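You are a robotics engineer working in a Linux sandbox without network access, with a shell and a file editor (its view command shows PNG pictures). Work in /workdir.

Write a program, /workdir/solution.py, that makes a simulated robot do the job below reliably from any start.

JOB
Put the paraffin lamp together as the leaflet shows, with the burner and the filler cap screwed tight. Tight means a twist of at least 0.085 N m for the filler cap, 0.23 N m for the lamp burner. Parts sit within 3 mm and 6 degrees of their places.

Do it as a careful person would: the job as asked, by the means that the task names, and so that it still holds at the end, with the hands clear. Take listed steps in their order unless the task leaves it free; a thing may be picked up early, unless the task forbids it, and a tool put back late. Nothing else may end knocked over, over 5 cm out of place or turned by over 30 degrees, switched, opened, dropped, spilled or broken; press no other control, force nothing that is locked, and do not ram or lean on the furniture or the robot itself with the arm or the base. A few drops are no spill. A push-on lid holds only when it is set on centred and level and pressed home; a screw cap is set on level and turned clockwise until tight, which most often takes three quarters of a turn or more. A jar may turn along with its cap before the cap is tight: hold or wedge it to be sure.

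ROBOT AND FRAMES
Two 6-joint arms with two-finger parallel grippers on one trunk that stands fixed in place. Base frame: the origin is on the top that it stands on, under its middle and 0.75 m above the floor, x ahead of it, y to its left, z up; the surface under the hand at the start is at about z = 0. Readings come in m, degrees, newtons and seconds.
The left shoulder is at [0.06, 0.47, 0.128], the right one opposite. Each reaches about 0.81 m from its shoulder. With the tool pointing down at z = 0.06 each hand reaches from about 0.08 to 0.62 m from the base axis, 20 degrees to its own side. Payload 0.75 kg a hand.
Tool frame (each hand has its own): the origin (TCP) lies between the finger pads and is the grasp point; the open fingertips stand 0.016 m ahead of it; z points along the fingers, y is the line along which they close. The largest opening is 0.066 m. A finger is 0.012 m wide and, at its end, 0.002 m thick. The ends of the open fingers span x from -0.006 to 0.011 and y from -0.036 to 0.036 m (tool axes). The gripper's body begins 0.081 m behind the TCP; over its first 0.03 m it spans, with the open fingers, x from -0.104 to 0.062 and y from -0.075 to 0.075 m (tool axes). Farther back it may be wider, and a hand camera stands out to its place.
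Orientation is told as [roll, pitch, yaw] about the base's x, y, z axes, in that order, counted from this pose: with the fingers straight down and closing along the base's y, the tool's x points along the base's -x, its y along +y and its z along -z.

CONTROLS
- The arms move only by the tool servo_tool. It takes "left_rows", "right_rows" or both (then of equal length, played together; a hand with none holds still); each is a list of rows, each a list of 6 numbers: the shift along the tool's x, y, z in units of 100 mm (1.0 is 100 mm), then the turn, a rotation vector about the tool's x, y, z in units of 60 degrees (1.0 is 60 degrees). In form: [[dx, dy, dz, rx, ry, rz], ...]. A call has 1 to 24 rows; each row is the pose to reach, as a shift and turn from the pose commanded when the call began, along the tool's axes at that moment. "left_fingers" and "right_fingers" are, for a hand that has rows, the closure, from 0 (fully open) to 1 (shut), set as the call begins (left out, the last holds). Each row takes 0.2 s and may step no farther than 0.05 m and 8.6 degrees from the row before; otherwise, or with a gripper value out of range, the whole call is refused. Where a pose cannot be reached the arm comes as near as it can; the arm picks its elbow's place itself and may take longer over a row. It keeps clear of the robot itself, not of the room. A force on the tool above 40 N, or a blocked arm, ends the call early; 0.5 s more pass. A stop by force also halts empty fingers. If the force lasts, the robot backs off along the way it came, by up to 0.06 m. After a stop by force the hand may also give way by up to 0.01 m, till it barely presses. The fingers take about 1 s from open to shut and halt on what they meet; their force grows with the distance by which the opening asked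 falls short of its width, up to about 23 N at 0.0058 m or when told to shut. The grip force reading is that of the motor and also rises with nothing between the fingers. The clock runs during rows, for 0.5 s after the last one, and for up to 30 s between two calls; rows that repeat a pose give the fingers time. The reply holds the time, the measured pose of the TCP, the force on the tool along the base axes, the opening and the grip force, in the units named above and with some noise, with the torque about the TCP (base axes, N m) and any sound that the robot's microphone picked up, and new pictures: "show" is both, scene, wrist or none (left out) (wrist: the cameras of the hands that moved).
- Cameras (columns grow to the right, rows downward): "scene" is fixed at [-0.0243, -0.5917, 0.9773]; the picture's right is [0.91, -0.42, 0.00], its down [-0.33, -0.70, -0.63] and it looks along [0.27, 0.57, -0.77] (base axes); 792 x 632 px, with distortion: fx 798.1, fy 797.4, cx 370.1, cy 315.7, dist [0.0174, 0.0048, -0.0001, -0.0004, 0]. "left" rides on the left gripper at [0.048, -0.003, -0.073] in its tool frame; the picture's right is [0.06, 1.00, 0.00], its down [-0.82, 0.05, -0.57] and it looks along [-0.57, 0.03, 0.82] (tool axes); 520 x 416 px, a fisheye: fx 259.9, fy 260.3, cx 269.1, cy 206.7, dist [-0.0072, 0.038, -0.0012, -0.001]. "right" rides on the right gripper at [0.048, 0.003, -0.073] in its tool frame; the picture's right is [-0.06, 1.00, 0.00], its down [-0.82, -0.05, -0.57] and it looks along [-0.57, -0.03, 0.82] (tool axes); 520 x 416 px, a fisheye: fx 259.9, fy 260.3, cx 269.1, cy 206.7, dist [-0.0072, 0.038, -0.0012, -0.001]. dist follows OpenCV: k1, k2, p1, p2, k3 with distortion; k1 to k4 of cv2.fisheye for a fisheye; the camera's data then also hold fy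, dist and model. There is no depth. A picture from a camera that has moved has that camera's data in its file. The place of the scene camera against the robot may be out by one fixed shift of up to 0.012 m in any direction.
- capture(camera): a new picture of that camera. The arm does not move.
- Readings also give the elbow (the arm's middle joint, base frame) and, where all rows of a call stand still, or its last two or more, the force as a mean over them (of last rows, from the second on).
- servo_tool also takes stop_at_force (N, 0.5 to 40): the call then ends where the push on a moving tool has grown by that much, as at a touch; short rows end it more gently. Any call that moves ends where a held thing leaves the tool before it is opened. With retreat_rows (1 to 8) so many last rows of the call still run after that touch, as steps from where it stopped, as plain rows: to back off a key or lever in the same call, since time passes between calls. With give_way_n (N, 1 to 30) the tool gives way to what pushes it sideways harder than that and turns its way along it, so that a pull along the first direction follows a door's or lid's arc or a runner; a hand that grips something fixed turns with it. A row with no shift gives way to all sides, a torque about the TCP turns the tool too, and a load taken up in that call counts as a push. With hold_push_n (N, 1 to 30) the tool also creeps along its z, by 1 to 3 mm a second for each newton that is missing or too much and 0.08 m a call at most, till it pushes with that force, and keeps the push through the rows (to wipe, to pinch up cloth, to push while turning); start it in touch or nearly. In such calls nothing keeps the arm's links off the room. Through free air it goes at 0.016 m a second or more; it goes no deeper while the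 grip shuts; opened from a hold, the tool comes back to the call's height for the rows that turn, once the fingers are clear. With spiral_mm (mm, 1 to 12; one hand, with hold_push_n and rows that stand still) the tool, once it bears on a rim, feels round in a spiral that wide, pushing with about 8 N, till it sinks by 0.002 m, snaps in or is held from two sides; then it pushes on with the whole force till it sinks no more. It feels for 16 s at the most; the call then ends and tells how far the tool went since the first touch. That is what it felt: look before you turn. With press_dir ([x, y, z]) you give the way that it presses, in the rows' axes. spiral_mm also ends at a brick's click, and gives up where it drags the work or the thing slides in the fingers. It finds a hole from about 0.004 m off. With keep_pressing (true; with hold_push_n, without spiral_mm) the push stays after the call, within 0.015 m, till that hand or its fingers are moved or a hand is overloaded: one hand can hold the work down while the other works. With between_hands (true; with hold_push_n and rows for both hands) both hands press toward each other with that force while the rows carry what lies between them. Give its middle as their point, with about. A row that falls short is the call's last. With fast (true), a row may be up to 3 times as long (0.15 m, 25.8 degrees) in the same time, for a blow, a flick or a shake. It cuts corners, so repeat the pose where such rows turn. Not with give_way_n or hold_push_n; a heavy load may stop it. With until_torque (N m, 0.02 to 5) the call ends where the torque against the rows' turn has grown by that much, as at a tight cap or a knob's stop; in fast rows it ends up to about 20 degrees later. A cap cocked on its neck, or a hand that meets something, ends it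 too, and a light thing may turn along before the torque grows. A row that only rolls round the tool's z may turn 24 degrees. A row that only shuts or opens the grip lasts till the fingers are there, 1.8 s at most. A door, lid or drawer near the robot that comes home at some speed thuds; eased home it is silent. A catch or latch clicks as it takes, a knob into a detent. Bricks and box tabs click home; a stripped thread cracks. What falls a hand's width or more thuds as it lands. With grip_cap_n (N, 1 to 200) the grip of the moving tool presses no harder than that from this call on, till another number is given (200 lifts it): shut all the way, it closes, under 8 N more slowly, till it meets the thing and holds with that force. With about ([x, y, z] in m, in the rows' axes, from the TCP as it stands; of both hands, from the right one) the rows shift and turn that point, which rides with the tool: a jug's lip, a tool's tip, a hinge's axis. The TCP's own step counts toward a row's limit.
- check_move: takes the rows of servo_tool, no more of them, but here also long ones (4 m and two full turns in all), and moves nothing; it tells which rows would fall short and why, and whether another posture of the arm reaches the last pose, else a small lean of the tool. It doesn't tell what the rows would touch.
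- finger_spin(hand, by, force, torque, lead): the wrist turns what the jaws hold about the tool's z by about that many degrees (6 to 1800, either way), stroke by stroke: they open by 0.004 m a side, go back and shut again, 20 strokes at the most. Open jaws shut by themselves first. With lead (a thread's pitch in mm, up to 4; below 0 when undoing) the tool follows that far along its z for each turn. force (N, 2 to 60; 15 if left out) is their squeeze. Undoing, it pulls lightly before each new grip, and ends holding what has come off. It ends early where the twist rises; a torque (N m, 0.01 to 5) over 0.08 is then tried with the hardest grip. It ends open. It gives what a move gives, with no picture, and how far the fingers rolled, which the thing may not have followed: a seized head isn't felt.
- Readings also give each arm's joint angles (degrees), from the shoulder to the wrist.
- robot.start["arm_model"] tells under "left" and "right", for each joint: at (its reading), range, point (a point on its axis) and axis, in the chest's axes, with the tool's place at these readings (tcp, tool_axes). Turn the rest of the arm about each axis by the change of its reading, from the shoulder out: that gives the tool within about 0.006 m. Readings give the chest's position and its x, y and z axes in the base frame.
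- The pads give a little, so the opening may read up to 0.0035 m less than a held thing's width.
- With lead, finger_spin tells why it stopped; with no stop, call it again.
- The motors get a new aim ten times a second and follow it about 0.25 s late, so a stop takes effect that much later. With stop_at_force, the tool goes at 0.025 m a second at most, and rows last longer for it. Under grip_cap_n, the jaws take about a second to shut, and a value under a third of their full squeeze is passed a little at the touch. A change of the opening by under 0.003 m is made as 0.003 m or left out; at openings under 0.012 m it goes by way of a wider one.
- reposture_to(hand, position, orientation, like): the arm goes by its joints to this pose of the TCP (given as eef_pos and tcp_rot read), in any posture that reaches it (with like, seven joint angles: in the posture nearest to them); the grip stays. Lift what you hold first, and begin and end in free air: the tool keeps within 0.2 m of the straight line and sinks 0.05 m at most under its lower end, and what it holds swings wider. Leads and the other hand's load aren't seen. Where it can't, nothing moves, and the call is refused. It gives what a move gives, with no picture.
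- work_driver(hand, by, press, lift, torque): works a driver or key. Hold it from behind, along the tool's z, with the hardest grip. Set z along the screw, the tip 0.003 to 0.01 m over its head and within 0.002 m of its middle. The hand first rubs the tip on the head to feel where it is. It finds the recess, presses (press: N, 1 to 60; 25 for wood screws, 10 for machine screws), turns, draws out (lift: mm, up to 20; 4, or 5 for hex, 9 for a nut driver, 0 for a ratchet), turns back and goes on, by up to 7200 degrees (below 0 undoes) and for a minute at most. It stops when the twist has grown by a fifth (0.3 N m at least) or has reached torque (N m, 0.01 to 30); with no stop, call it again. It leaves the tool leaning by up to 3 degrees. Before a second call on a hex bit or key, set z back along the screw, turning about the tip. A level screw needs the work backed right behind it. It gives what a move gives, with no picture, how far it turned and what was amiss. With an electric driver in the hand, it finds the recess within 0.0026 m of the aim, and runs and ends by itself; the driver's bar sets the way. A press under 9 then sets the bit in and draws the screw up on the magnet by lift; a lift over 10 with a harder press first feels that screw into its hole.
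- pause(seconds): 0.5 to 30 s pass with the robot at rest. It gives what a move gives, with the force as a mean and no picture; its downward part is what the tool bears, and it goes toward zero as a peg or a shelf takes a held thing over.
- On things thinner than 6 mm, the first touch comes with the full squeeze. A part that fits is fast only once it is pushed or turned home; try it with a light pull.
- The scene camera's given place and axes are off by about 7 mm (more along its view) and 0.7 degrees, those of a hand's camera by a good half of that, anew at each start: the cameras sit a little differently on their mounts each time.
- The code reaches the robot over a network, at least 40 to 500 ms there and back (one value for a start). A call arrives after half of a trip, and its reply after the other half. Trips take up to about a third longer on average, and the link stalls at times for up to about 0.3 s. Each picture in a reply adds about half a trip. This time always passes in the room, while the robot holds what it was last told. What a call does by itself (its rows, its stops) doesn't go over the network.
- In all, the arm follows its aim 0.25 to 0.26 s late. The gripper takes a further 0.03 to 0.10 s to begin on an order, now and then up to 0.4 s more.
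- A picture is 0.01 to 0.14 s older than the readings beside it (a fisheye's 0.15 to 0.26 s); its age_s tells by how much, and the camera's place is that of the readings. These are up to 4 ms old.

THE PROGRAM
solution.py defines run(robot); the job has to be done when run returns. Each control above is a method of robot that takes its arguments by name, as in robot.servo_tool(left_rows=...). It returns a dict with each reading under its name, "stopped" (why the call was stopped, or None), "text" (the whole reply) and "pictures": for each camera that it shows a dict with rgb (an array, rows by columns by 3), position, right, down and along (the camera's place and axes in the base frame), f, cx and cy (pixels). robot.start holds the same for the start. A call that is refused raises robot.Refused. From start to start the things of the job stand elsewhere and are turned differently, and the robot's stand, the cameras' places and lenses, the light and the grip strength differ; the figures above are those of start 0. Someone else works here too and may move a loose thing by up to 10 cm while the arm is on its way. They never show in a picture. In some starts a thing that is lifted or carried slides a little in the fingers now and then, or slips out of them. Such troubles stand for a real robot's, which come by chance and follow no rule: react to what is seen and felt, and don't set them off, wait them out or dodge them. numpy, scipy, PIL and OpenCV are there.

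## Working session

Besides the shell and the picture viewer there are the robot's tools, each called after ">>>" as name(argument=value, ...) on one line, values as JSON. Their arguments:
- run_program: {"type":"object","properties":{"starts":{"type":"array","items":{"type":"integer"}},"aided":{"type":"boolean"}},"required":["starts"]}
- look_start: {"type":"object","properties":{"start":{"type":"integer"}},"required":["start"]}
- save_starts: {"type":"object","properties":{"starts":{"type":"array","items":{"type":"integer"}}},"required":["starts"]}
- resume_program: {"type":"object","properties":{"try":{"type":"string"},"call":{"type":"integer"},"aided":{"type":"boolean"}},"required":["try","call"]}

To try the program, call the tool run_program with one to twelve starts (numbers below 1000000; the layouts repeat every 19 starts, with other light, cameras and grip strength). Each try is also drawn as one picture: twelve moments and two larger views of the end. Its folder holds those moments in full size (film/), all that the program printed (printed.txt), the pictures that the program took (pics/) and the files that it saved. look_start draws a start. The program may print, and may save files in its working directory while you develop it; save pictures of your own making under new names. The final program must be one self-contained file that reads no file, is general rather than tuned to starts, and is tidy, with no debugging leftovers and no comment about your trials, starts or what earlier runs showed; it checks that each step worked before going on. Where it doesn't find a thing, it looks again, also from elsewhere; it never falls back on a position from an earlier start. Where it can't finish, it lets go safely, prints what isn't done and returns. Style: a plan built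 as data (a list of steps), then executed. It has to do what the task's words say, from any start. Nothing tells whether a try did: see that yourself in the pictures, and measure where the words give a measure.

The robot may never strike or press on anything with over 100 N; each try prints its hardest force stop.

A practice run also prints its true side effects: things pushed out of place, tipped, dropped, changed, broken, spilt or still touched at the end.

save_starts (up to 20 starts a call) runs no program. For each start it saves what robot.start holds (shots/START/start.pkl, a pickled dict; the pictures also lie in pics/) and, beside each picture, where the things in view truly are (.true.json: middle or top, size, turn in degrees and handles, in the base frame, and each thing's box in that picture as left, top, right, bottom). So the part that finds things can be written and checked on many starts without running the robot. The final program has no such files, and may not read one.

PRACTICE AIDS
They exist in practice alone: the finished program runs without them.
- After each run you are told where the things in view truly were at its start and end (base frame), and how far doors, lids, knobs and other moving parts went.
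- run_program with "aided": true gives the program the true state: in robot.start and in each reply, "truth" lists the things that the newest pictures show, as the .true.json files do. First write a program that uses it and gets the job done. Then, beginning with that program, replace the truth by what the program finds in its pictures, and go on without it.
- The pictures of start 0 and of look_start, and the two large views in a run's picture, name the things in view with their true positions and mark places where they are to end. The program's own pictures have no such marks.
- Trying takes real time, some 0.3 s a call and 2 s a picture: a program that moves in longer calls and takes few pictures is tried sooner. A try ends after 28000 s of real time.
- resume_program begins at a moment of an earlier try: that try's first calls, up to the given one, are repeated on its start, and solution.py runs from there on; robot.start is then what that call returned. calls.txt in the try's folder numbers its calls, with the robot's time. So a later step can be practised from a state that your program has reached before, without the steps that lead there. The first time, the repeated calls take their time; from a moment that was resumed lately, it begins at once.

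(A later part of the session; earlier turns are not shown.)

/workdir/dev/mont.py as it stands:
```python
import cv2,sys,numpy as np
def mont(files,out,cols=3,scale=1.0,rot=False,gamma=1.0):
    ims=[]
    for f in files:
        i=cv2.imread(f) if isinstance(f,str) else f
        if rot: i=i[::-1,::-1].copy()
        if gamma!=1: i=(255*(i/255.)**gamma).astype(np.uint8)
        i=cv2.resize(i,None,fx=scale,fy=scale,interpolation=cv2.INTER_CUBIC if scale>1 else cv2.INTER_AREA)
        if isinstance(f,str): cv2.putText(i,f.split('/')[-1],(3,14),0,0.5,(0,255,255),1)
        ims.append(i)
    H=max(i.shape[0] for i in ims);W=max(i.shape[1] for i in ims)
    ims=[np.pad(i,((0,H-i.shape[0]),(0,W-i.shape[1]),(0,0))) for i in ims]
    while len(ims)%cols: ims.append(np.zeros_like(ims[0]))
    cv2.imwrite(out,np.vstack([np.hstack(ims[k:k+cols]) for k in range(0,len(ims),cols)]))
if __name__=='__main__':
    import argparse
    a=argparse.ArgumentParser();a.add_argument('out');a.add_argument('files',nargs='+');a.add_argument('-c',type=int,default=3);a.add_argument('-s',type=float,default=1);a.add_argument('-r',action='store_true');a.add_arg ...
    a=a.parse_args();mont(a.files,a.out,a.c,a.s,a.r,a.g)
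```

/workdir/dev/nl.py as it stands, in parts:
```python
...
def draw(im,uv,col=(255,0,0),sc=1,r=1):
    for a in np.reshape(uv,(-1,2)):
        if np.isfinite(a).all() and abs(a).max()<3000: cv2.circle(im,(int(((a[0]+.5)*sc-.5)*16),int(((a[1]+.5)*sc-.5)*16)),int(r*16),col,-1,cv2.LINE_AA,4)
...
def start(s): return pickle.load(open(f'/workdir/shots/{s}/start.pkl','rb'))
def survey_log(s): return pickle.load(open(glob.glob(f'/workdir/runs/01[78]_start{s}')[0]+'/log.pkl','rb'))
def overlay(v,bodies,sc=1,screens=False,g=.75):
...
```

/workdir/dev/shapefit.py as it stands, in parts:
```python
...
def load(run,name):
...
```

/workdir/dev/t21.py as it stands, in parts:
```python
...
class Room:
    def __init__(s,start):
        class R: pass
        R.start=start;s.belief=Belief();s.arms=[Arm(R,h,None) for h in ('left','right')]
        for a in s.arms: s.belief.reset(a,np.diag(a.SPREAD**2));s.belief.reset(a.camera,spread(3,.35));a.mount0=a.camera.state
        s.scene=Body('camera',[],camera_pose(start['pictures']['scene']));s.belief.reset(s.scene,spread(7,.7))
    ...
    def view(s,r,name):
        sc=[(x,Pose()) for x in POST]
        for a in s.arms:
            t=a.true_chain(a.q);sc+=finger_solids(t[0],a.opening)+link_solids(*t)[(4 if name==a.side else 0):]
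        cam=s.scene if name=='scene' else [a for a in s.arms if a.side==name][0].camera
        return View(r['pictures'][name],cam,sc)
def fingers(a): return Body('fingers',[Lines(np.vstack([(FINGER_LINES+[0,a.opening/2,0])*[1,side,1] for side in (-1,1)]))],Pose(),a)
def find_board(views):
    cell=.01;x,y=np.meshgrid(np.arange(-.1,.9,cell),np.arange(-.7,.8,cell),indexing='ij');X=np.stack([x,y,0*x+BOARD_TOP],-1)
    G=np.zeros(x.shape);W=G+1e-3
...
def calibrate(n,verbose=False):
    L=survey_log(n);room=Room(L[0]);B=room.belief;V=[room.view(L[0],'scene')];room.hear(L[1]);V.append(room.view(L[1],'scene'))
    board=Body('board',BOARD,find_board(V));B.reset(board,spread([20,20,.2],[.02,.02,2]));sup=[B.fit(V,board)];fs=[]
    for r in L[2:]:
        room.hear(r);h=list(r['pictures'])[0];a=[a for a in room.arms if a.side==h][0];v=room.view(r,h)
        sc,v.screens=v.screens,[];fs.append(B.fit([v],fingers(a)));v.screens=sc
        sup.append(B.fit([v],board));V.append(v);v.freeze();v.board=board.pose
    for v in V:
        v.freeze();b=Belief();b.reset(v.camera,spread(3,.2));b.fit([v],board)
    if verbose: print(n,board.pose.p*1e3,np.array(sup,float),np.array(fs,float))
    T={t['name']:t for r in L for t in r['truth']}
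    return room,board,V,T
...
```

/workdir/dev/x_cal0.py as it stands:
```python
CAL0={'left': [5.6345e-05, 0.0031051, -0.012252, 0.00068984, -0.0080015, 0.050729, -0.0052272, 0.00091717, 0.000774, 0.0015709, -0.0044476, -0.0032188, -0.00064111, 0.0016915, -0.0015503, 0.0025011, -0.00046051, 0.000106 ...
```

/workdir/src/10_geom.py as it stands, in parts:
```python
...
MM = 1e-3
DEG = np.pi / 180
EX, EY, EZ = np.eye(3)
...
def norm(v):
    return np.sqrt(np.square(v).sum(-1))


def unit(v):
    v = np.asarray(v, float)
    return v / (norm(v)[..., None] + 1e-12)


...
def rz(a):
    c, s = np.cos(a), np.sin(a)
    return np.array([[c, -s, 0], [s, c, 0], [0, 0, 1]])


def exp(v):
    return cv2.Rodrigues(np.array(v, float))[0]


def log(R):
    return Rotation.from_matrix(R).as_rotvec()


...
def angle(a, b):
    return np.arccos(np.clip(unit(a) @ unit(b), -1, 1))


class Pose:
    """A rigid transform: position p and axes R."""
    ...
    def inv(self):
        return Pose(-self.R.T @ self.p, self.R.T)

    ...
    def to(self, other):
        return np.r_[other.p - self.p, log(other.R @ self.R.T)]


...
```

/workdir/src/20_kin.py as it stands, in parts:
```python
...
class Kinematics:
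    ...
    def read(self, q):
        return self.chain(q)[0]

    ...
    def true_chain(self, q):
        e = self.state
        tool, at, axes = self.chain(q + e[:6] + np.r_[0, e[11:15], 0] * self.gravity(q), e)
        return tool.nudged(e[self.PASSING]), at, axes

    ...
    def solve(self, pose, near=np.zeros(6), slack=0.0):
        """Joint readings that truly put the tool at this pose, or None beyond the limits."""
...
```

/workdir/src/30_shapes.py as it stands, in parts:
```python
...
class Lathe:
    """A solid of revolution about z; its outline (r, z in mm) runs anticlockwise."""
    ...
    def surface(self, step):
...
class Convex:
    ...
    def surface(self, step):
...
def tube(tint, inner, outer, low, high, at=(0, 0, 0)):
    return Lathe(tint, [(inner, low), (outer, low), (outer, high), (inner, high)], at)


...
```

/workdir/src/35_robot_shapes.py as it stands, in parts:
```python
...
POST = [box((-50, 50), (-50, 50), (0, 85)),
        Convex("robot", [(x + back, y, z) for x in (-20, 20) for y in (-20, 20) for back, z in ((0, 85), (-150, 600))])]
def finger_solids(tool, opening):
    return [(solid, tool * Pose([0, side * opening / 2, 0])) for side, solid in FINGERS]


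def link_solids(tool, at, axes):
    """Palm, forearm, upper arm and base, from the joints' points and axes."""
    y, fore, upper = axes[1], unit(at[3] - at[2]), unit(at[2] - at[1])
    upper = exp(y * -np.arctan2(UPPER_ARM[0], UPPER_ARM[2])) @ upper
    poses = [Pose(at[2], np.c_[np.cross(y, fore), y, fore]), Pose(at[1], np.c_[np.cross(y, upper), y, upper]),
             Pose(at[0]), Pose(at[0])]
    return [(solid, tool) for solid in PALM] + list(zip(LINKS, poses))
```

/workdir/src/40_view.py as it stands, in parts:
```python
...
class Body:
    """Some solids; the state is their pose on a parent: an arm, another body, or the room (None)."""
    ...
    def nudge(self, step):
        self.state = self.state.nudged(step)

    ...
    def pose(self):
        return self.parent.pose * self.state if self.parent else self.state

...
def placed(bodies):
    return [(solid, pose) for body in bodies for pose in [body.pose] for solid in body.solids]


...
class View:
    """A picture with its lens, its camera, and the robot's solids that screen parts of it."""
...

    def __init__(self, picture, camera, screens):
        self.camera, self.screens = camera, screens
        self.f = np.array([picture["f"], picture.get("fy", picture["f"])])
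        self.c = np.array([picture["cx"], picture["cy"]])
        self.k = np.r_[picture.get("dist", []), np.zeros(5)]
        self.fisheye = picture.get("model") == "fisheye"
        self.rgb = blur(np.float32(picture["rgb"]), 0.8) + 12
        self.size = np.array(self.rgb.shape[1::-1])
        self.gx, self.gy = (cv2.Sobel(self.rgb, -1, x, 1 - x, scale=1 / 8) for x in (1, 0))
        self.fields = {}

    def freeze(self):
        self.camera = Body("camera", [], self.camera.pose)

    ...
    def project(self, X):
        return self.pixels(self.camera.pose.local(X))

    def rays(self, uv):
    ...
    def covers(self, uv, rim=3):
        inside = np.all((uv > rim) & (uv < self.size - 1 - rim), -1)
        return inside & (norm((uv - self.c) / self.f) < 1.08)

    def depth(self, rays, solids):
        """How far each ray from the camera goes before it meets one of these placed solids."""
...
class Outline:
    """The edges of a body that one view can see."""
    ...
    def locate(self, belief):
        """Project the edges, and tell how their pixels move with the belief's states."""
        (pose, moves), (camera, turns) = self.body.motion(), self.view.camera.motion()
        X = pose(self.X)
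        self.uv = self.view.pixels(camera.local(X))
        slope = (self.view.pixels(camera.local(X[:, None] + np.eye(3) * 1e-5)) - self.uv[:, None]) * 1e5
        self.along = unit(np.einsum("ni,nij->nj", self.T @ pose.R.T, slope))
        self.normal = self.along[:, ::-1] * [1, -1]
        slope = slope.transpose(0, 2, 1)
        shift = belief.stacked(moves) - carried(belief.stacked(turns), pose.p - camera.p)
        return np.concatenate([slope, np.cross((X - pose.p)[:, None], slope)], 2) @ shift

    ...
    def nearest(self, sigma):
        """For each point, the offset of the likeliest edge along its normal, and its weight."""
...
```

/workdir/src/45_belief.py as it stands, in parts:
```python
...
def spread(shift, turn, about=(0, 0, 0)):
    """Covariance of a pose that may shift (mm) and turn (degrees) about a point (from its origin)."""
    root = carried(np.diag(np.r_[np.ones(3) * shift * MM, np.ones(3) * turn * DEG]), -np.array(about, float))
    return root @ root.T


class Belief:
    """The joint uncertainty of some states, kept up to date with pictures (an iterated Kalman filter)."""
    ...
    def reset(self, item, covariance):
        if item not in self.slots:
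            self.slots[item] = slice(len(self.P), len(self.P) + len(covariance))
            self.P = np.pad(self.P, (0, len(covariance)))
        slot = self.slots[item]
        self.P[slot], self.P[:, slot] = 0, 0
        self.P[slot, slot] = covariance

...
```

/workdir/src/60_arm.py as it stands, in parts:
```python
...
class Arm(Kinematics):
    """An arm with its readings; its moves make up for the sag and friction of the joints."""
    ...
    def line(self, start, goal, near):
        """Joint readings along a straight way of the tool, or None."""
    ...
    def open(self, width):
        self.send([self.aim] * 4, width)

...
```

View /workdir/tmp/a.png

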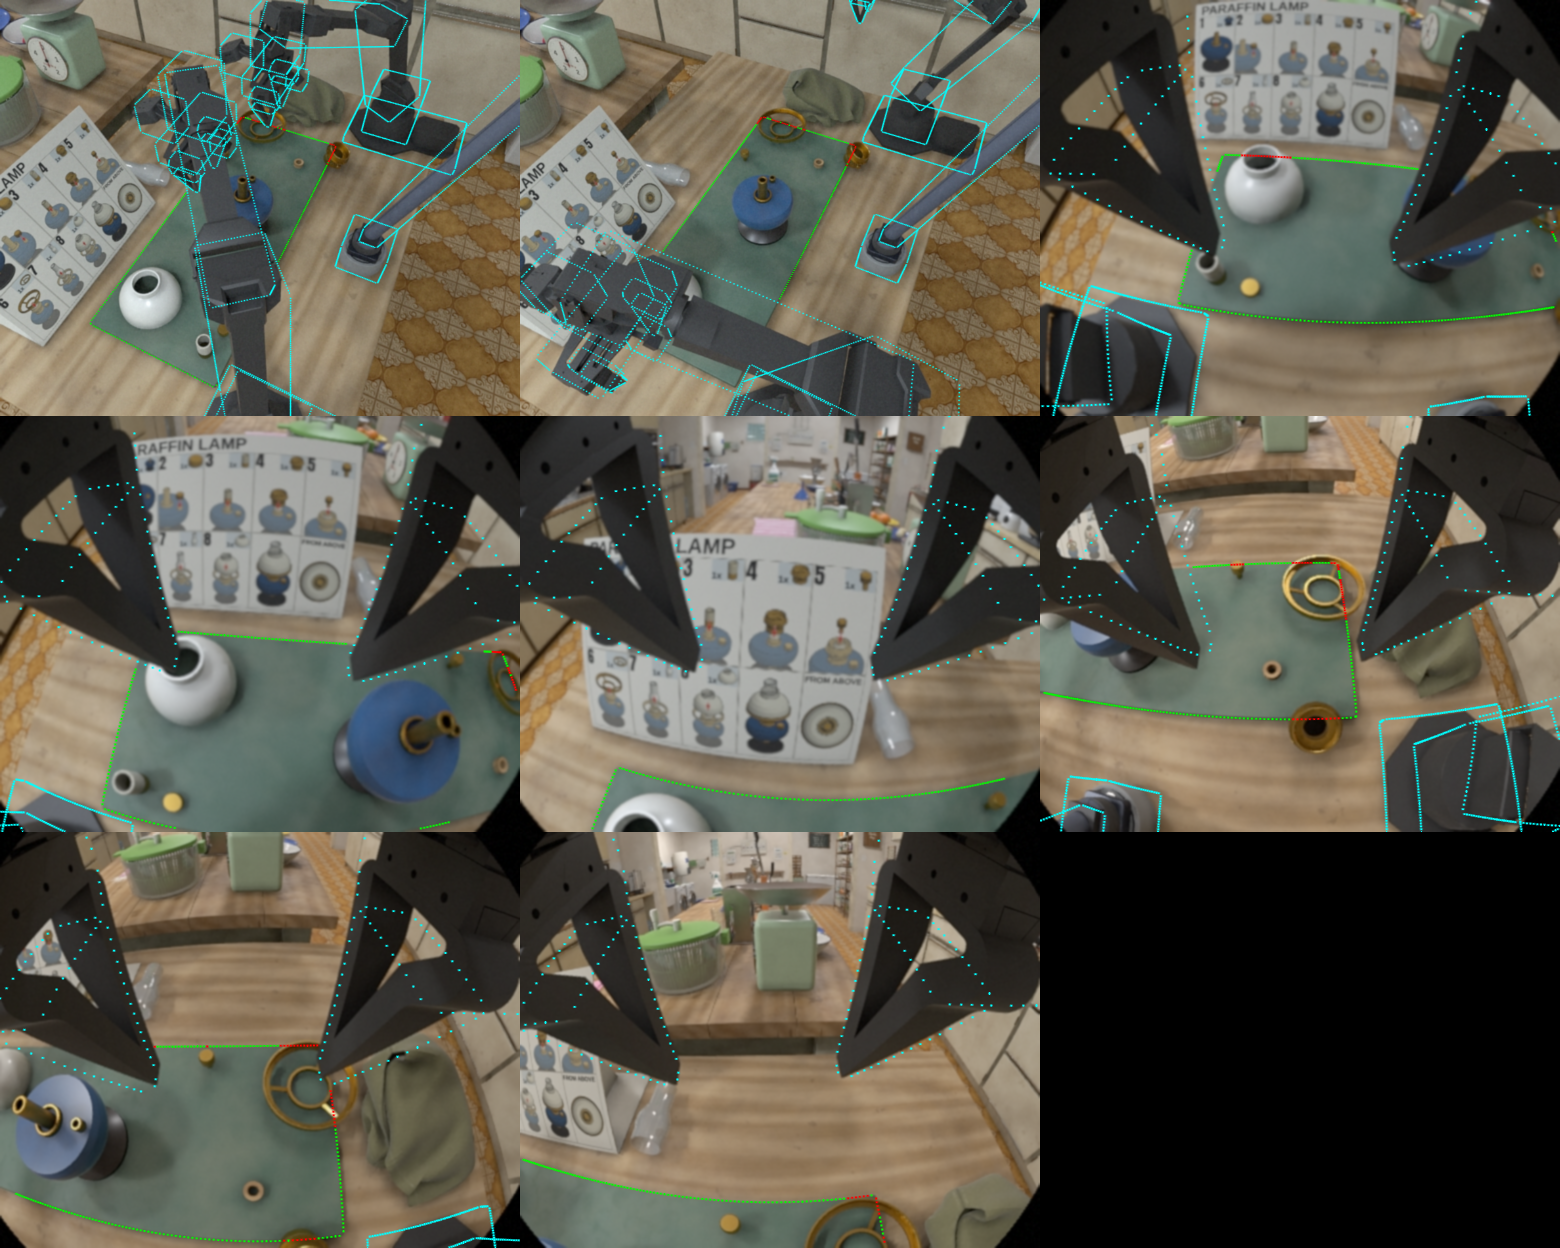

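```bash
cd /workdir; python3 - <<'E'
p='src/40_view.py';s=open(p).read()
s=s.replace('''    def __init__(self, picture, camera, screens):
        self.camera, self.screens = camera, screens
''','''    def __init__(self, picture, camera):
        self.camera, self.riders = camera, []
''')
s=s.replace('''    def freeze(self):''','''    def screen(self, solids):
        back = self.camera.pose.inv()
        self.riders = [(solid, back * pose) for solid, pose in solids]

    @property
    def screens(self):
        camera = self.camera.pose
        return [(solid, camera * pose) for solid, pose in self.riders]

    def freeze(self):''')
open(p,'w').write(s)
p='dev/t21.py';s=open(p).read()
s=s.replace("""        sc=[(x,Pose()) for x in POST]
""","""        cam=s.scene if name=='scene' else [a for a in s.arms if a.side==name][0].camera
        v=View(r['pictures'][name],cam)
        if name!='scene': v.fs=s.belief.fit([v],fingers(cam.parent))
        sc=[(x,Pose()) for x in POST]
""").replace("""        cam=s.scene if name=='scene' else [a for a in s.arms if a.side==name][0].camera
        return View(r['pictures'][name],cam,sc)""","        v.screen(sc);return v").replace("sc,v.screens=v.screens,[];fs.append(B.fit([v],fingers(a)));v.screens=sc","fs.append(v.fs)")
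open(p,'w').write(s)
E
cat > dev/t22.py <<'E'
from t21 import *
SH={'lamp font':FONT,'filler cap':CAP,'round wick':WICK,'lamp burner':BURNER,'flame spreader':SPREADER,'shade ring':RING,'lamp chimney':CHIMNEY,'opal lamp shade':SHADE}
def true_bodies(board,V,T,fit=True):
    W=board.pose*Pose(T['lamp board']['centre'][:2]+[0]).inv();out=[]
    for n,sh in SH.items():
        t=T[n]
        if t['tilt']>3: continue
        b=Body(n,sh,W*Pose(t['centre'][:2]+[t['foot_top_z'][0]],rz(t['yaw']*DEG)));out.append(b);b.true=b.state
    return out
if __name__=='__main__':
  D={}
  for n in range(19):
    room,board,V,T=calibrate(n);Bs=true_bodies(board,V,T);line=[]
    h=Body('holder',HOLDER,board.pose*Pose([-.09,-.22,.012]));
    for b in Bs:
        be=Belief();be.reset(b,spread([2,2,.3],[.3,.3,2]));s=be.fit(V,b,Bs,0);line.append('%s %.2f %s'%(b.name.split()[-1][:4],s,np.round((b.state.p-b.true.p)[:2]*1e3,1)))
    print(n,' '.join(line))
    for v in V[1:]:
        uv=np.stack(np.meshgrid(np.arange(0,v.size[0],2),np.arange(0,v.size[1],2)),-1).reshape(-1,2);uv=uv[v.covers(uv)];R=v.rays(uv)
        S=placed(Bs+[board]);ds=np.array([v.depth(R,[s]) for s in S]+[v.depth(R,v.screens)]);k=ds.argmin(0);hit=np.isfinite(ds.min(0))
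        c=np.log(v.rgb[uv[:,1],uv[:,0]]);f=np.c_[c[:,1]-c[:,0],c[:,2]-c[:,1],c[:,1]]
        X=v.camera.pose.p+R*(-v.camera.pose.p[2]/np.minimum(R[:,2:],-1e-3));tab=~hit&(X[:,0]>0)&(X[:,0]<.5)&(X[:,1]>-.3)&(X[:,1]<.45)
        ob=hit&(k==len(S)-1)
        if ob.sum()<200 or tab.sum()<200: continue
        ref=np.median(f[ob],0);D.setdefault('ref',[]).append([ref]);D.setdefault('tabmed',[]).append([np.median(f[tab],0)-ref]);D.setdefault('table',[]).append(f[tab][::20]-ref)
        for i,(s,p) in enumerate(S): D.setdefault(s.tint,[]).append((f[hit&(k==i)]-ref)[::20 if s.tint=='green' else 2])
  pickle.dump(D,open('/workdir/tmp/col.pkl','wb'))
  for k,d in D.items(): d=np.vstack(d);print(k,len(d),np.percentile(d,[5,25,50,75,95],axis=0).T.round(2).tolist())
E
python3 dev/t22.py
```

```text
0 font 0.58 [-1.4 -0.5] cap 0.76 [-0.8  1.4] wick 0.57 [-1.1  0.6] burn 0.48 [ 0.3 -0.8] spre 0.60 [ 0.4 -1.6] ring 0.49 [ 0.5 -0.6] chim 0.38 [-1.4 -1.3] shad 0.58 [0.2 0.9]
1 font 0.52 [-1.7  0.1] cap 0.60 [-0.5  0.2] wick 0.58 [-2.  -0.4] burn 0.48 [-0.8 -1.5] spre 0.46 [ 0.5 -0.3] ring 0.45 [ 0.4 -0.5] chim 0.35 [-0.5 -0.5] shad 0.55 [-0.  1.]
2 font 0.53 [-1.5 -0. ] cap 0.55 [-1.3  0.7] wick 0.46 [ 0.2 -1. ] spre 0.65 [-0.2 -0.5] ring 0.45 [-0.1 -1.1] shad 0.56 [0.6 0.8]
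3 font 0.56 [-1.4 -0.1] cap 0.63 [ 0.4 -0.6] spre 0.68 [-0.  -0.8] ring 0.45 [ 0.9 -1.3] chim 0.31 [-1.8  1.4] shad 0.50 [0.4 0.6]
4 font 0.46 [-1.5 -0.3] wick 0.59 [ 0.6 -0.5] burn 0.43 [-0.4 -0.2] spre 0.38 [-2.1  1. ] ring 0.48 [ 0.1 -0.7] chim 0.33 [-1.3  1. ] shad 0.55 [0.5 0.4]
5 font 0.54 [-1.4  0.1] cap 0.63 [-0.9  0.7] wick 0.53 [-1.1  0.9] spre 0.60 [0.1 0. ] ring 0.45 [ 0.2 -0.7] shad 0.52 [0.3 0.4]
6 font 0.42 [-1.5 -0.4] cap 0.46 [-2.1 -0.2] wick 0.50 [-0.9  0.3] burn 0.45 [0.6 0.5] spre 0.49 [-1.6 -0. ] ring 0.41 [ 0.4 -0.8] chim 0.31 [-0.1 -0.4] shad 0.51 [-0.  1.]
7 font 0.51 [-1.3  0.9] cap 0.53 [-1.6  0.9] wick 0.45 [-0.5  0.9] burn 0.48 [-1.5 -1.7] ring 0.50 [ 0.4 -0.2] chim 0.31 [-2.   0.4] shad 0.53 [-0.5  1.8]
8 font 0.47 [-1.5  0.1] cap 0.53 [-0.7 -0.5] wick 0.46 [-1.5  0.2] spre 0.59 [-1.3 -0.7] ring 0.45 [ 1.1 -0.8] chim 0.31 [ 0.8 -0.3] shad 0.49 [0.1 0.4]
9 font 0.47 [-2.   0.6] cap 0.49 [-0.3  3.3] wick 0.52 [-2.5  0.2] burn 0.47 [-1.2 -0.2] spre 0.56 [-0.  -1.2] ring 0.44 [-0.  -0.4] chim 0.32 [-1.3  0.6] shad 0.53 [0.5 0.1]
10 font 0.44 [-1.2  0.1] cap 0.53 [-2.1  3.6] wick 0.51 [-2.2  4.5] spre 0.56 [0.7 3. ] ring 0.43 [ 0.4 -0.4] shad 0.37 [0.9 3.6]
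11 font 0.51 [-1.7  0.8] cap 0.53 [-1.9  0.8] wick 0.56 [-1.6  1. ] burn 0.42 [-0.9  0.8] spre 0.56 [ 0.1 -0.4] ring 0.47 [ 0.7 -0.5] chim 0.32 [-1.3  0.4] shad 0.59 [-1.2  0.6]
12 font 0.41 [-1.5  0.9] cap 0.51 [ 1.1 -1.3] spre 0.53 [-0.5 -1.2] ring 0.43 [ 0.3 -0.3] chim 0.31 [-2.6  0.6] shad 0.50 [0. 0.]
13 font 0.45 [-0.1 -0. ] cap 0.75 [-1.4  1.2] burn 0.49 [-1.1 -2.1] spre 0.46 [-1.7 -5.6] ring 0.37 [ 1.8 -2.7] chim 0.36 [ 0.9 -2.3] shad 0.50 [-0.   1.2]
14 font 0.52 [-1.5 -0.1] cap 0.51 [-1.6  0.1] wick 0.45 [-0.9  0.9] burn 0.44 [-1.2  0.7] spre 0.56 [ 0.6 -1. ] ring 0.45 [ 0.4 -0.9] chim 0.33 [-1.9  1.3] shad 0.48 [0.4 1.1]
15 font 0.57 [-1.5  0. ] cap 0.75 [-1.   1.6] wick 0.54 [-0.8 -0.2] spre 0.56 [-1.7 -0.3] ring 0.46 [0.9 0.1] chim 0.31 [-1.1  1.4] shad 0.54 [-0.1  2.5]
16 font 0.44 [-1.6  0.8] cap 0.59 [0.6 0.5] burn 0.43 [-1.3 -1.4] spre 0.46 [-0.4 -0.6] ring 0.45 [ 0.4 -0.4] chim 0.32 [-0.5 -0. ] shad 0.55 [-0.2  1.5]
17 font 0.48 [-1.3 -0.3] wick 0.61 [-0.7  0.7] burn 0.50 [-0.9 -1.2] spre 0.45 [ 0.4 -0.1] shad 0.58 [0.6 1. ]
18 font 0.54 [-1.4  0.4] cap 0.75 [-2.6  0.4] wick 0.51 [ 0.2 -0.3] burn 0.45 [-2.5  0.6] spre 0.54 [-2.2 -0.7] ring 0.47 [ 0.8 -1.1] chim 0.37 [-1.9  0.9] shad 0.50 [0.1 0.7]
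ref 132 [[0.12, 0.15, 0.16, 0.18, 0.21], [-0.16, -0.14, -0.12, -0.1, -0.08], [4.43, 4.56, 4.63, 4.67, 4.73]]
tabmed 132 [[-0.36, -0.33, -0.32, -0.32, -0.31], [-0.14, -0.13, -0.13, -0.11, -0.11], [0.04, 0.09, 0.14, 0.17, 0.26]]
table 23502 [[-0.38, -0.36, -0.34, -0.32, -0.26], [-0.19, -0.15, -0.13, -0.11, -0.08], [-0.32, 0.02, 0.14, 0.23, 0.38]]
dark 14656 [[-0.26, -0.23, -0.18, -0.14, -0.03], [-0.01, 0.03, 0.08, 0.13, 0.17], [-1.47, -1.24, -0.94, -0.49, 0.06]]
blue 55450 [[-0.09, 0.0, 0.13, 0.21, 0.27], [0.22, 0.32, 0.42, 0.5, 0.52], [-0.89, -0.48, -0.28, -0.0, 0.42]]
brass 45643 [[-0.59, -0.47, -0.37, -0.27, -0.09], [-1.04, -0.7, -0.52, -0.34, -0.02], [-1.11, -0.68, -0.41, -0.1, 0.42]]
white 35836 [[-0.2, -0.18, -0.17, -0.16, -0.13], [-0.02, 0.04, 0.08, 0.09, 0.11], [-0.48, 0.06, 0.42, 0.63, 0.86]]
glass 13967 [[-0.27, -0.17, -0.12, -0.09, -0.06], [-0.06, 0.01, 0.03, 0.06, 0.09], [-0.21, -0.11, -0.01, 0.09, 0.25]]
green 49078 [[-0.09, -0.02, -0.0, 0.02, 0.06], [-0.05, -0.01, 0.0, 0.01, 0.03], [-0.45, -0.14, -0.0, 0.07, 0.19]]
```

```bash
cd /workdir
cat > dev/sf.py <<'E'
from t22 import *
from x_cal0 import CAL0
class R0: start=start(0)
def arms0():
    A={}
    for h in ('left','right'):
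        a=Arm(R0,h,None);c=np.array(CAL0[h]);a.state[:11]=c[:11];a.state[11:18]=c[17:24];a.camera.nudge(c[11:17]);A[h]=a
    return A
def tagged(run):
    A=arms0()
    for r in pickle.load(open(glob.glob(f'/workdir/runs/{run}*')[0]+'/log.pkl','rb')):
        if 'tag' not in r: continue
        h=list(r['pictures'])[0];sc=[]
        for k,a in A.items():
            a.q,a.opening=r['shot'][k];t=a.true_chain(a.q);sc+=finger_solids(t[0],a.opening)+link_solids(*t)[(4 if k==h else 0):]
        v=View(r['pictures'][h],A[h].camera);v.screen(sc);v.freeze();v.tag=r['tag'];v.hand=h;v.tools={k:a.pose for k,a in A.items()};v.T={t['name']:t for t in r['truth']}
        yield v
def samples(name):
    out=[];inhand=None
    for v in tagged('005'):
        if not v.tag.startswith(name.replace('shade ring','ring')) or name not in v.T: continue
        t=v.T[name];H=t['size'][2];held='shown' in v.tag or 'own' in v.tag
        if not held: P=Pose(t['centre'][:2]+[t['foot_top_z'][0]],rz(t['yaw']*DEG));holder=v.hand;inhand=v.tools[holder].inv()*P
        else:
            T=v.tools[holder]*inhand;d=t['tilt']*DEG-angle(T.z,EZ);T.R=exp(unit(np.cross(EZ,T.z))*d)@T.R;P=Pose(np.array(t['centre'])-T.z*H/2,T.R)
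        out.append((v,Body(name,SH[name],P),held))
    return out
def crop(v,b,others=(),size=330,pad=1.25,pts=True):
    X=b.pose(np.vstack([s.surface(.01) for s in b.solids]));uv=v.project(X);lo,hi=uv.min(0),uv.max(0);c=(lo+hi)/2;half=max(hi-lo)/2*pad;sc=size/2/half
    M=np.array([[sc,0,size/2-c[0]*sc],[0,sc,size/2-c[1]*sc]]);im=cv2.warpAffine(np.uint8(255*(np.clip(v.rgb[...,::-1]-12,0,255)/255)**.7),M,(size,size),flags=cv2.INTER_CUBIC)
    o=Outline(v,b,others,3)
    if len(o.X) and pts:
        o.locate(Belief());e,w=o.nearest(1.);p=o.uv@M[:,:2].T+M[:,2];draw(im,p[w>.3],(0,255,0),1,.7);draw(im,p[w<=.3],(0,0,255),1,.7)
    return im[::-1,::-1].copy() if v.fisheye else im
def posefit(v,b,held,others=()):
    be=Belief();be.reset(b,spread(1.5,2 if held else .3,b.pose.R@b.solids[0].middle));return be.fit([v],b,others,0)
if __name__=='__main__':
    P=[];Q=[]
    for name,sel in eval(sys.argv[1]):
        S=samples(name)
        for i in sel: v,b,held=S[i];print(name,v.tag,posefit(v,b,held));P+=[crop(v,b,pts=False),crop(v,b)]
    mont(P,'/workdir/tmp/a.png',6)
E
python3 dev/sf.py "[('lamp burner',[0,3,4,5]),('filler cap',[0,3]),('flame spreader',[0,3,4]),('round wick',[0,3,4])]"
```

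```text
lamp burner lamp burner above 0.47425724295813404
lamp burner lamp burner shown 0.4565608382241325
lamp burner lamp burner shown 0.4666122413724506
lamp burner lamp burner own 0.42784439046826184
filler cap filler cap above 0.5880563545534854
filler cap filler cap shown 0.6454992379986151
flame spreader flame spreader above 0.45488299890042655
flame spreader flame spreader shown 0.42769572970350955
flame spreader flame spreader shown 0.5185832993383797
round wick round wick above 0.5727584690701781
round wick round wick shown 0.6670078662282699
round wick round wick shown 0.6150603843547686
```

View /workdir/tmp/a.png

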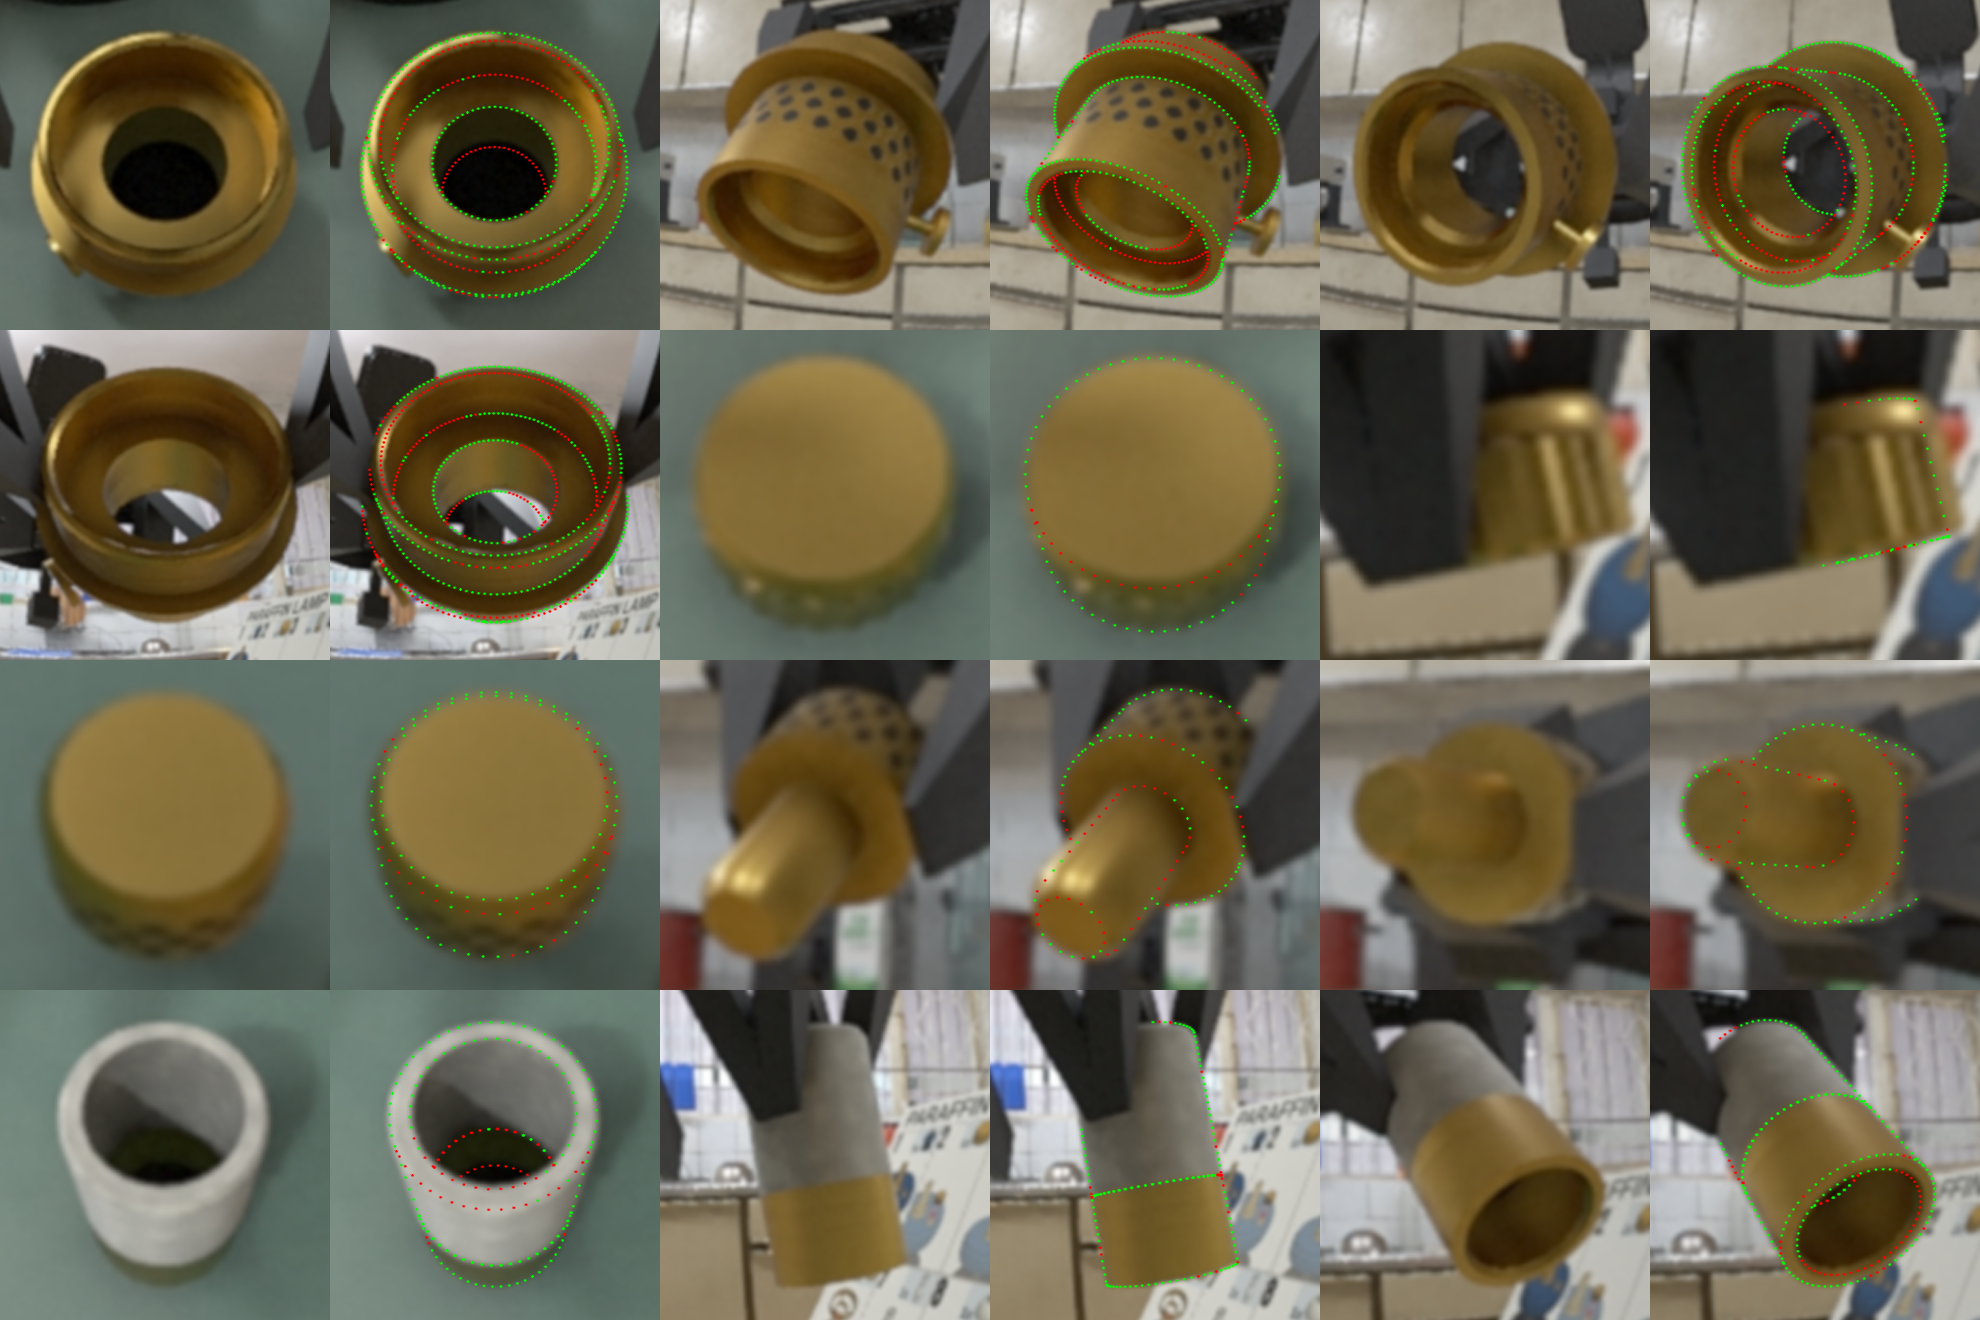

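```bash
cd /workdir; cat > dev/sf2.py <<'E'
from sf import *
import os
def all_samples():
    S={n:[] for n in SH}
    for n in SH:
        if n!='lamp font': S[n]+=[(v,b,h,[]) for v,b,h in samples(n)]
    for run in ('005','007','009','011','012','014','015','016'):
        for i,v in enumerate(tagged(run)):
            if v.tag=='spin' and i%4: continue
            if run=='005' and not v.tag.endswith('above'): continue
            Bs=[]
            for n,t in v.T.items():
                if n in SH and t['tilt']<8: Bs.append(Body(n,SH[n],Pose(np.array(t['centre'])-[0,0,{'lamp font':.165,'shade ring':.028}.get(n,t['size'][2])/2],rz(t['yaw']*DEG))))
            for b in Bs:
                if norm(b.state.p-v.camera.pose.p)<(.42 if b.name in('lamp font','lamp chimney','opal lamp shade','shade ring') else .27) and len(Outline(v,b,Bs).X)>35: S[b.name].append((v,b,b.state.p[2]>.03,Bs))
    return S
def refit(name,S,solids,H,rounds=7):
    lat=[s for s in solids if isinstance(s,Lathe)]
    keys=sorted({(k,round(x/MM,2)) for s in lat for k in (0,1) for x in s.P[:,k]}-{(0,0.),(1,0.),(1,float(H))})
    idx=[[[keys.index((k,round(p[k]/MM,2))) if (k,round(p[k]/MM,2)) in keys else -1 for k in (0,1)] for p in s.P] for s in lat];n=len(keys);val=np.array([k[1] for k in keys]);val0=val.copy()
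    for v,b,h,o in S: b.solids=solids;b.start=b.state
    for it in range(rounds):
        A=np.eye(n)/.35**2+np.eye(n)/2.**2;g=(val0-val)/2.**2;sup=[]
        for v,b,h,o in S:
            be=Belief();C=spread(1.5,2.5 if h else .25,b.pose.R@solids[0].middle);be.reset(b,C);b.state=b.start;s=be.fit([v],b,o,0)
            if s is None: continue
            sup.append(s);ol=Outline(v,b,o,2);fl=ol.locate(be);Jp=np.einsum('ni,nij->nj',ol.normal,fl);e,w=ol.nearest(1.6 if it<3 else 1.1);Js=np.zeros((len(e),n+1));sl=Jp[:,:3]@b.pose.R;best=np.full(len(e),1e-5)
            for s_,ix in zip(lat,idx):
                Y=ol.X-s_.at;Q=np.c_[np.hypot(Y[:,0],Y[:,1]),Y[:,2]][:,None]-s_.P;u=np.clip((Q*s_.D).sum(-1)/(s_.D**2).sum(1),0,1);d=norm(Q-u[...,None]*s_.D);j=d.argmin(1);ar=np.arange(len(j));m=d[ar,j]<best;u=u[ar,j];ix=np.array(ix)
                best=np.where(m,d[ar,j],best);Js[m]=0
                for k,gk in enumerate([(sl*unit(Y*[1,1,0])).sum(1),sl[:,2]]):
                    np.add.at(Js,(ar[m],ix[j,k][m]),(gk*(1-u))[m]*MM);np.add.at(Js,(ar[m],ix[(j+1)%len(ix),k][m]),(gk*u)[m]*MM)
            J=np.c_[Jp,Js[:,:n]];w=w*min(.3,40/(w.sum()+1))/.25;Hh=J.T@(J*w[:,None]);gg=J.T@(w*e);Ci=np.linalg.inv(C);Hh[:6,:6]+=Ci;gg[:6]+=Ci@b.state.to(b.start);K=Hh[6:,:6]@np.linalg.inv(Hh[:6,:6])
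            A+=Hh[6:,6:]-K@Hh[:6,6:];g+=gg[6:]-K@gg[:6]
        val=val+np.linalg.solve(A,g)
        for s_,ix in zip(lat,idx): s_.__init__(s_.tint,[[val[i[k]] if i[k]>=0 else p[k]/MM for k in (0,1)] for p,i in zip(s_.P,ix)],s_.at/MM)
        if it in(0,rounds-1): print(name,len(sup),'support',np.mean(sup).round(3))
    for s_ in lat: print('  ',s_.tint,[tuple(p) for p in (s_.P/MM).round(1).tolist()])
if __name__=='__main__':
    exec(open('/workdir/dev/shapes_try.py').read())
    S=all_samples();P=[]
    for name in [n for n in SH if any(a in n for a in sys.argv[1:])]:
        sol,H=TRY[name];refit(name,S[name],sol,H)
        for i in np.linspace(0,len(S[name])-1,6).astype(int): v,b,h,o=S[name][i];P.append(crop(v,b,o,size=300,pad=1.1))
    mont(P,'/workdir/tmp/a.png',6)
E
cat > dev/shapes_try.py <<'E'
TRY={'lamp font':(FONT,165),
'filler cap':([Lathe("brass", [(0, 11), (8.6, 11), (8.6, 0), (12.2, 0), (12.2, 12.9), (11.2, 14), (0, 14)])],14),
'round wick':([tube("brass", 11.9, 14.7, 0, 19.6), tube("white", 11.7, 14.6, 19.6, 53)],53),
'lamp burner':([Lathe("brass", [(15.7, 12),(17.5,9), (21.5, 9), (21.5, 0), (25.4, 0), (25.4, 31.7), (34, 31.7), (34, 35), (28.6, 35),(28.6, 50), (26, 50), (26, 34.5), (15.7, 34.5)])],50),
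'flame spreader':(SPREADER,35),'shade ring':(RING,28),'lamp chimney':(CHIMNEY,134),'opal lamp shade':(SHADE,80)}
E
time python3 dev/sf2.py font ring chim shade
```

```text
lamp font 88 support 0.417
lamp font 88 support 0.555
   dark [(0.0, 0.0), (62.8, 0.0), (62.8, 0.3), (44.8, 12.0), (25.7, 22.1), (17.2, 27.9), (17.2, 42.3), (0.0, 42.3)]
   blue [(0.0, 42.3), (17.2, 42.3), (34.4, 46.5), (54.2, 55.6), (64.8, 65.8), (69.8, 78.4), (71.1, 96.2), (66.4, 107.8), (0.0, 107.8)]
   brass [(17.2, 107.8), (20.4, 107.8), (20.4, 116.0), (17.2, 116.0)]
   brass [(6.2, 107.8), (10.6, 107.8), (10.6, 165.0), (6.2, 165.0)]
   brass [(4.1, 107.8), (7.6, 107.8), (7.6, 120.4), (4.1, 120.4)]
shade ring 84 support 0.385
shade ring 84 support 0.447
   brass [(30.0, 0.0), (34.4, 0.0), (34.4, 11.0), (30.0, 11.0)]
   brass [(61.0, 16.5), (70.8, 16.5), (70.8, 28.0), (69.3, 28.0), (69.3, 16.9), (61.0, 16.9)]
lamp chimney 30 support 0.421
lamp chimney 30 support 0.443
   glass [(24.6, 0.0), (25.2, 0.0), (25.2, 12.6), (26.5, 23.7), (28.3, 33.8), (28.5, 44.0), (28.3, 53.8), (24.0, 63.8), (19.7, 77.0), (19.6, 89.9), (19.6, 134.0), (17.6, 134.0), (17.6, 89.9), (19.1, 77.0), (27.9, 53.8), (27.9, 33.8), (24.6, 12.6)]
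opal lamp shade 24 support 0.577
opal lamp shade 24 support 0.66
   white [(63.4, 0.0), (65.8, 0.0), (66.1, 13.7), (63.7, 28.5), (56.9, 43.9), (45.7, 54.7), (35.8, 61.7), (29.8, 64.2), (29.8, 80.0), (26.6, 80.0), (26.6, 61.7), (42.0, 52.0), (54.5, 40.0), (60.5, 27.0)]
real	1m20.735s
user	1m12.427s
sys	0m3.297s
```

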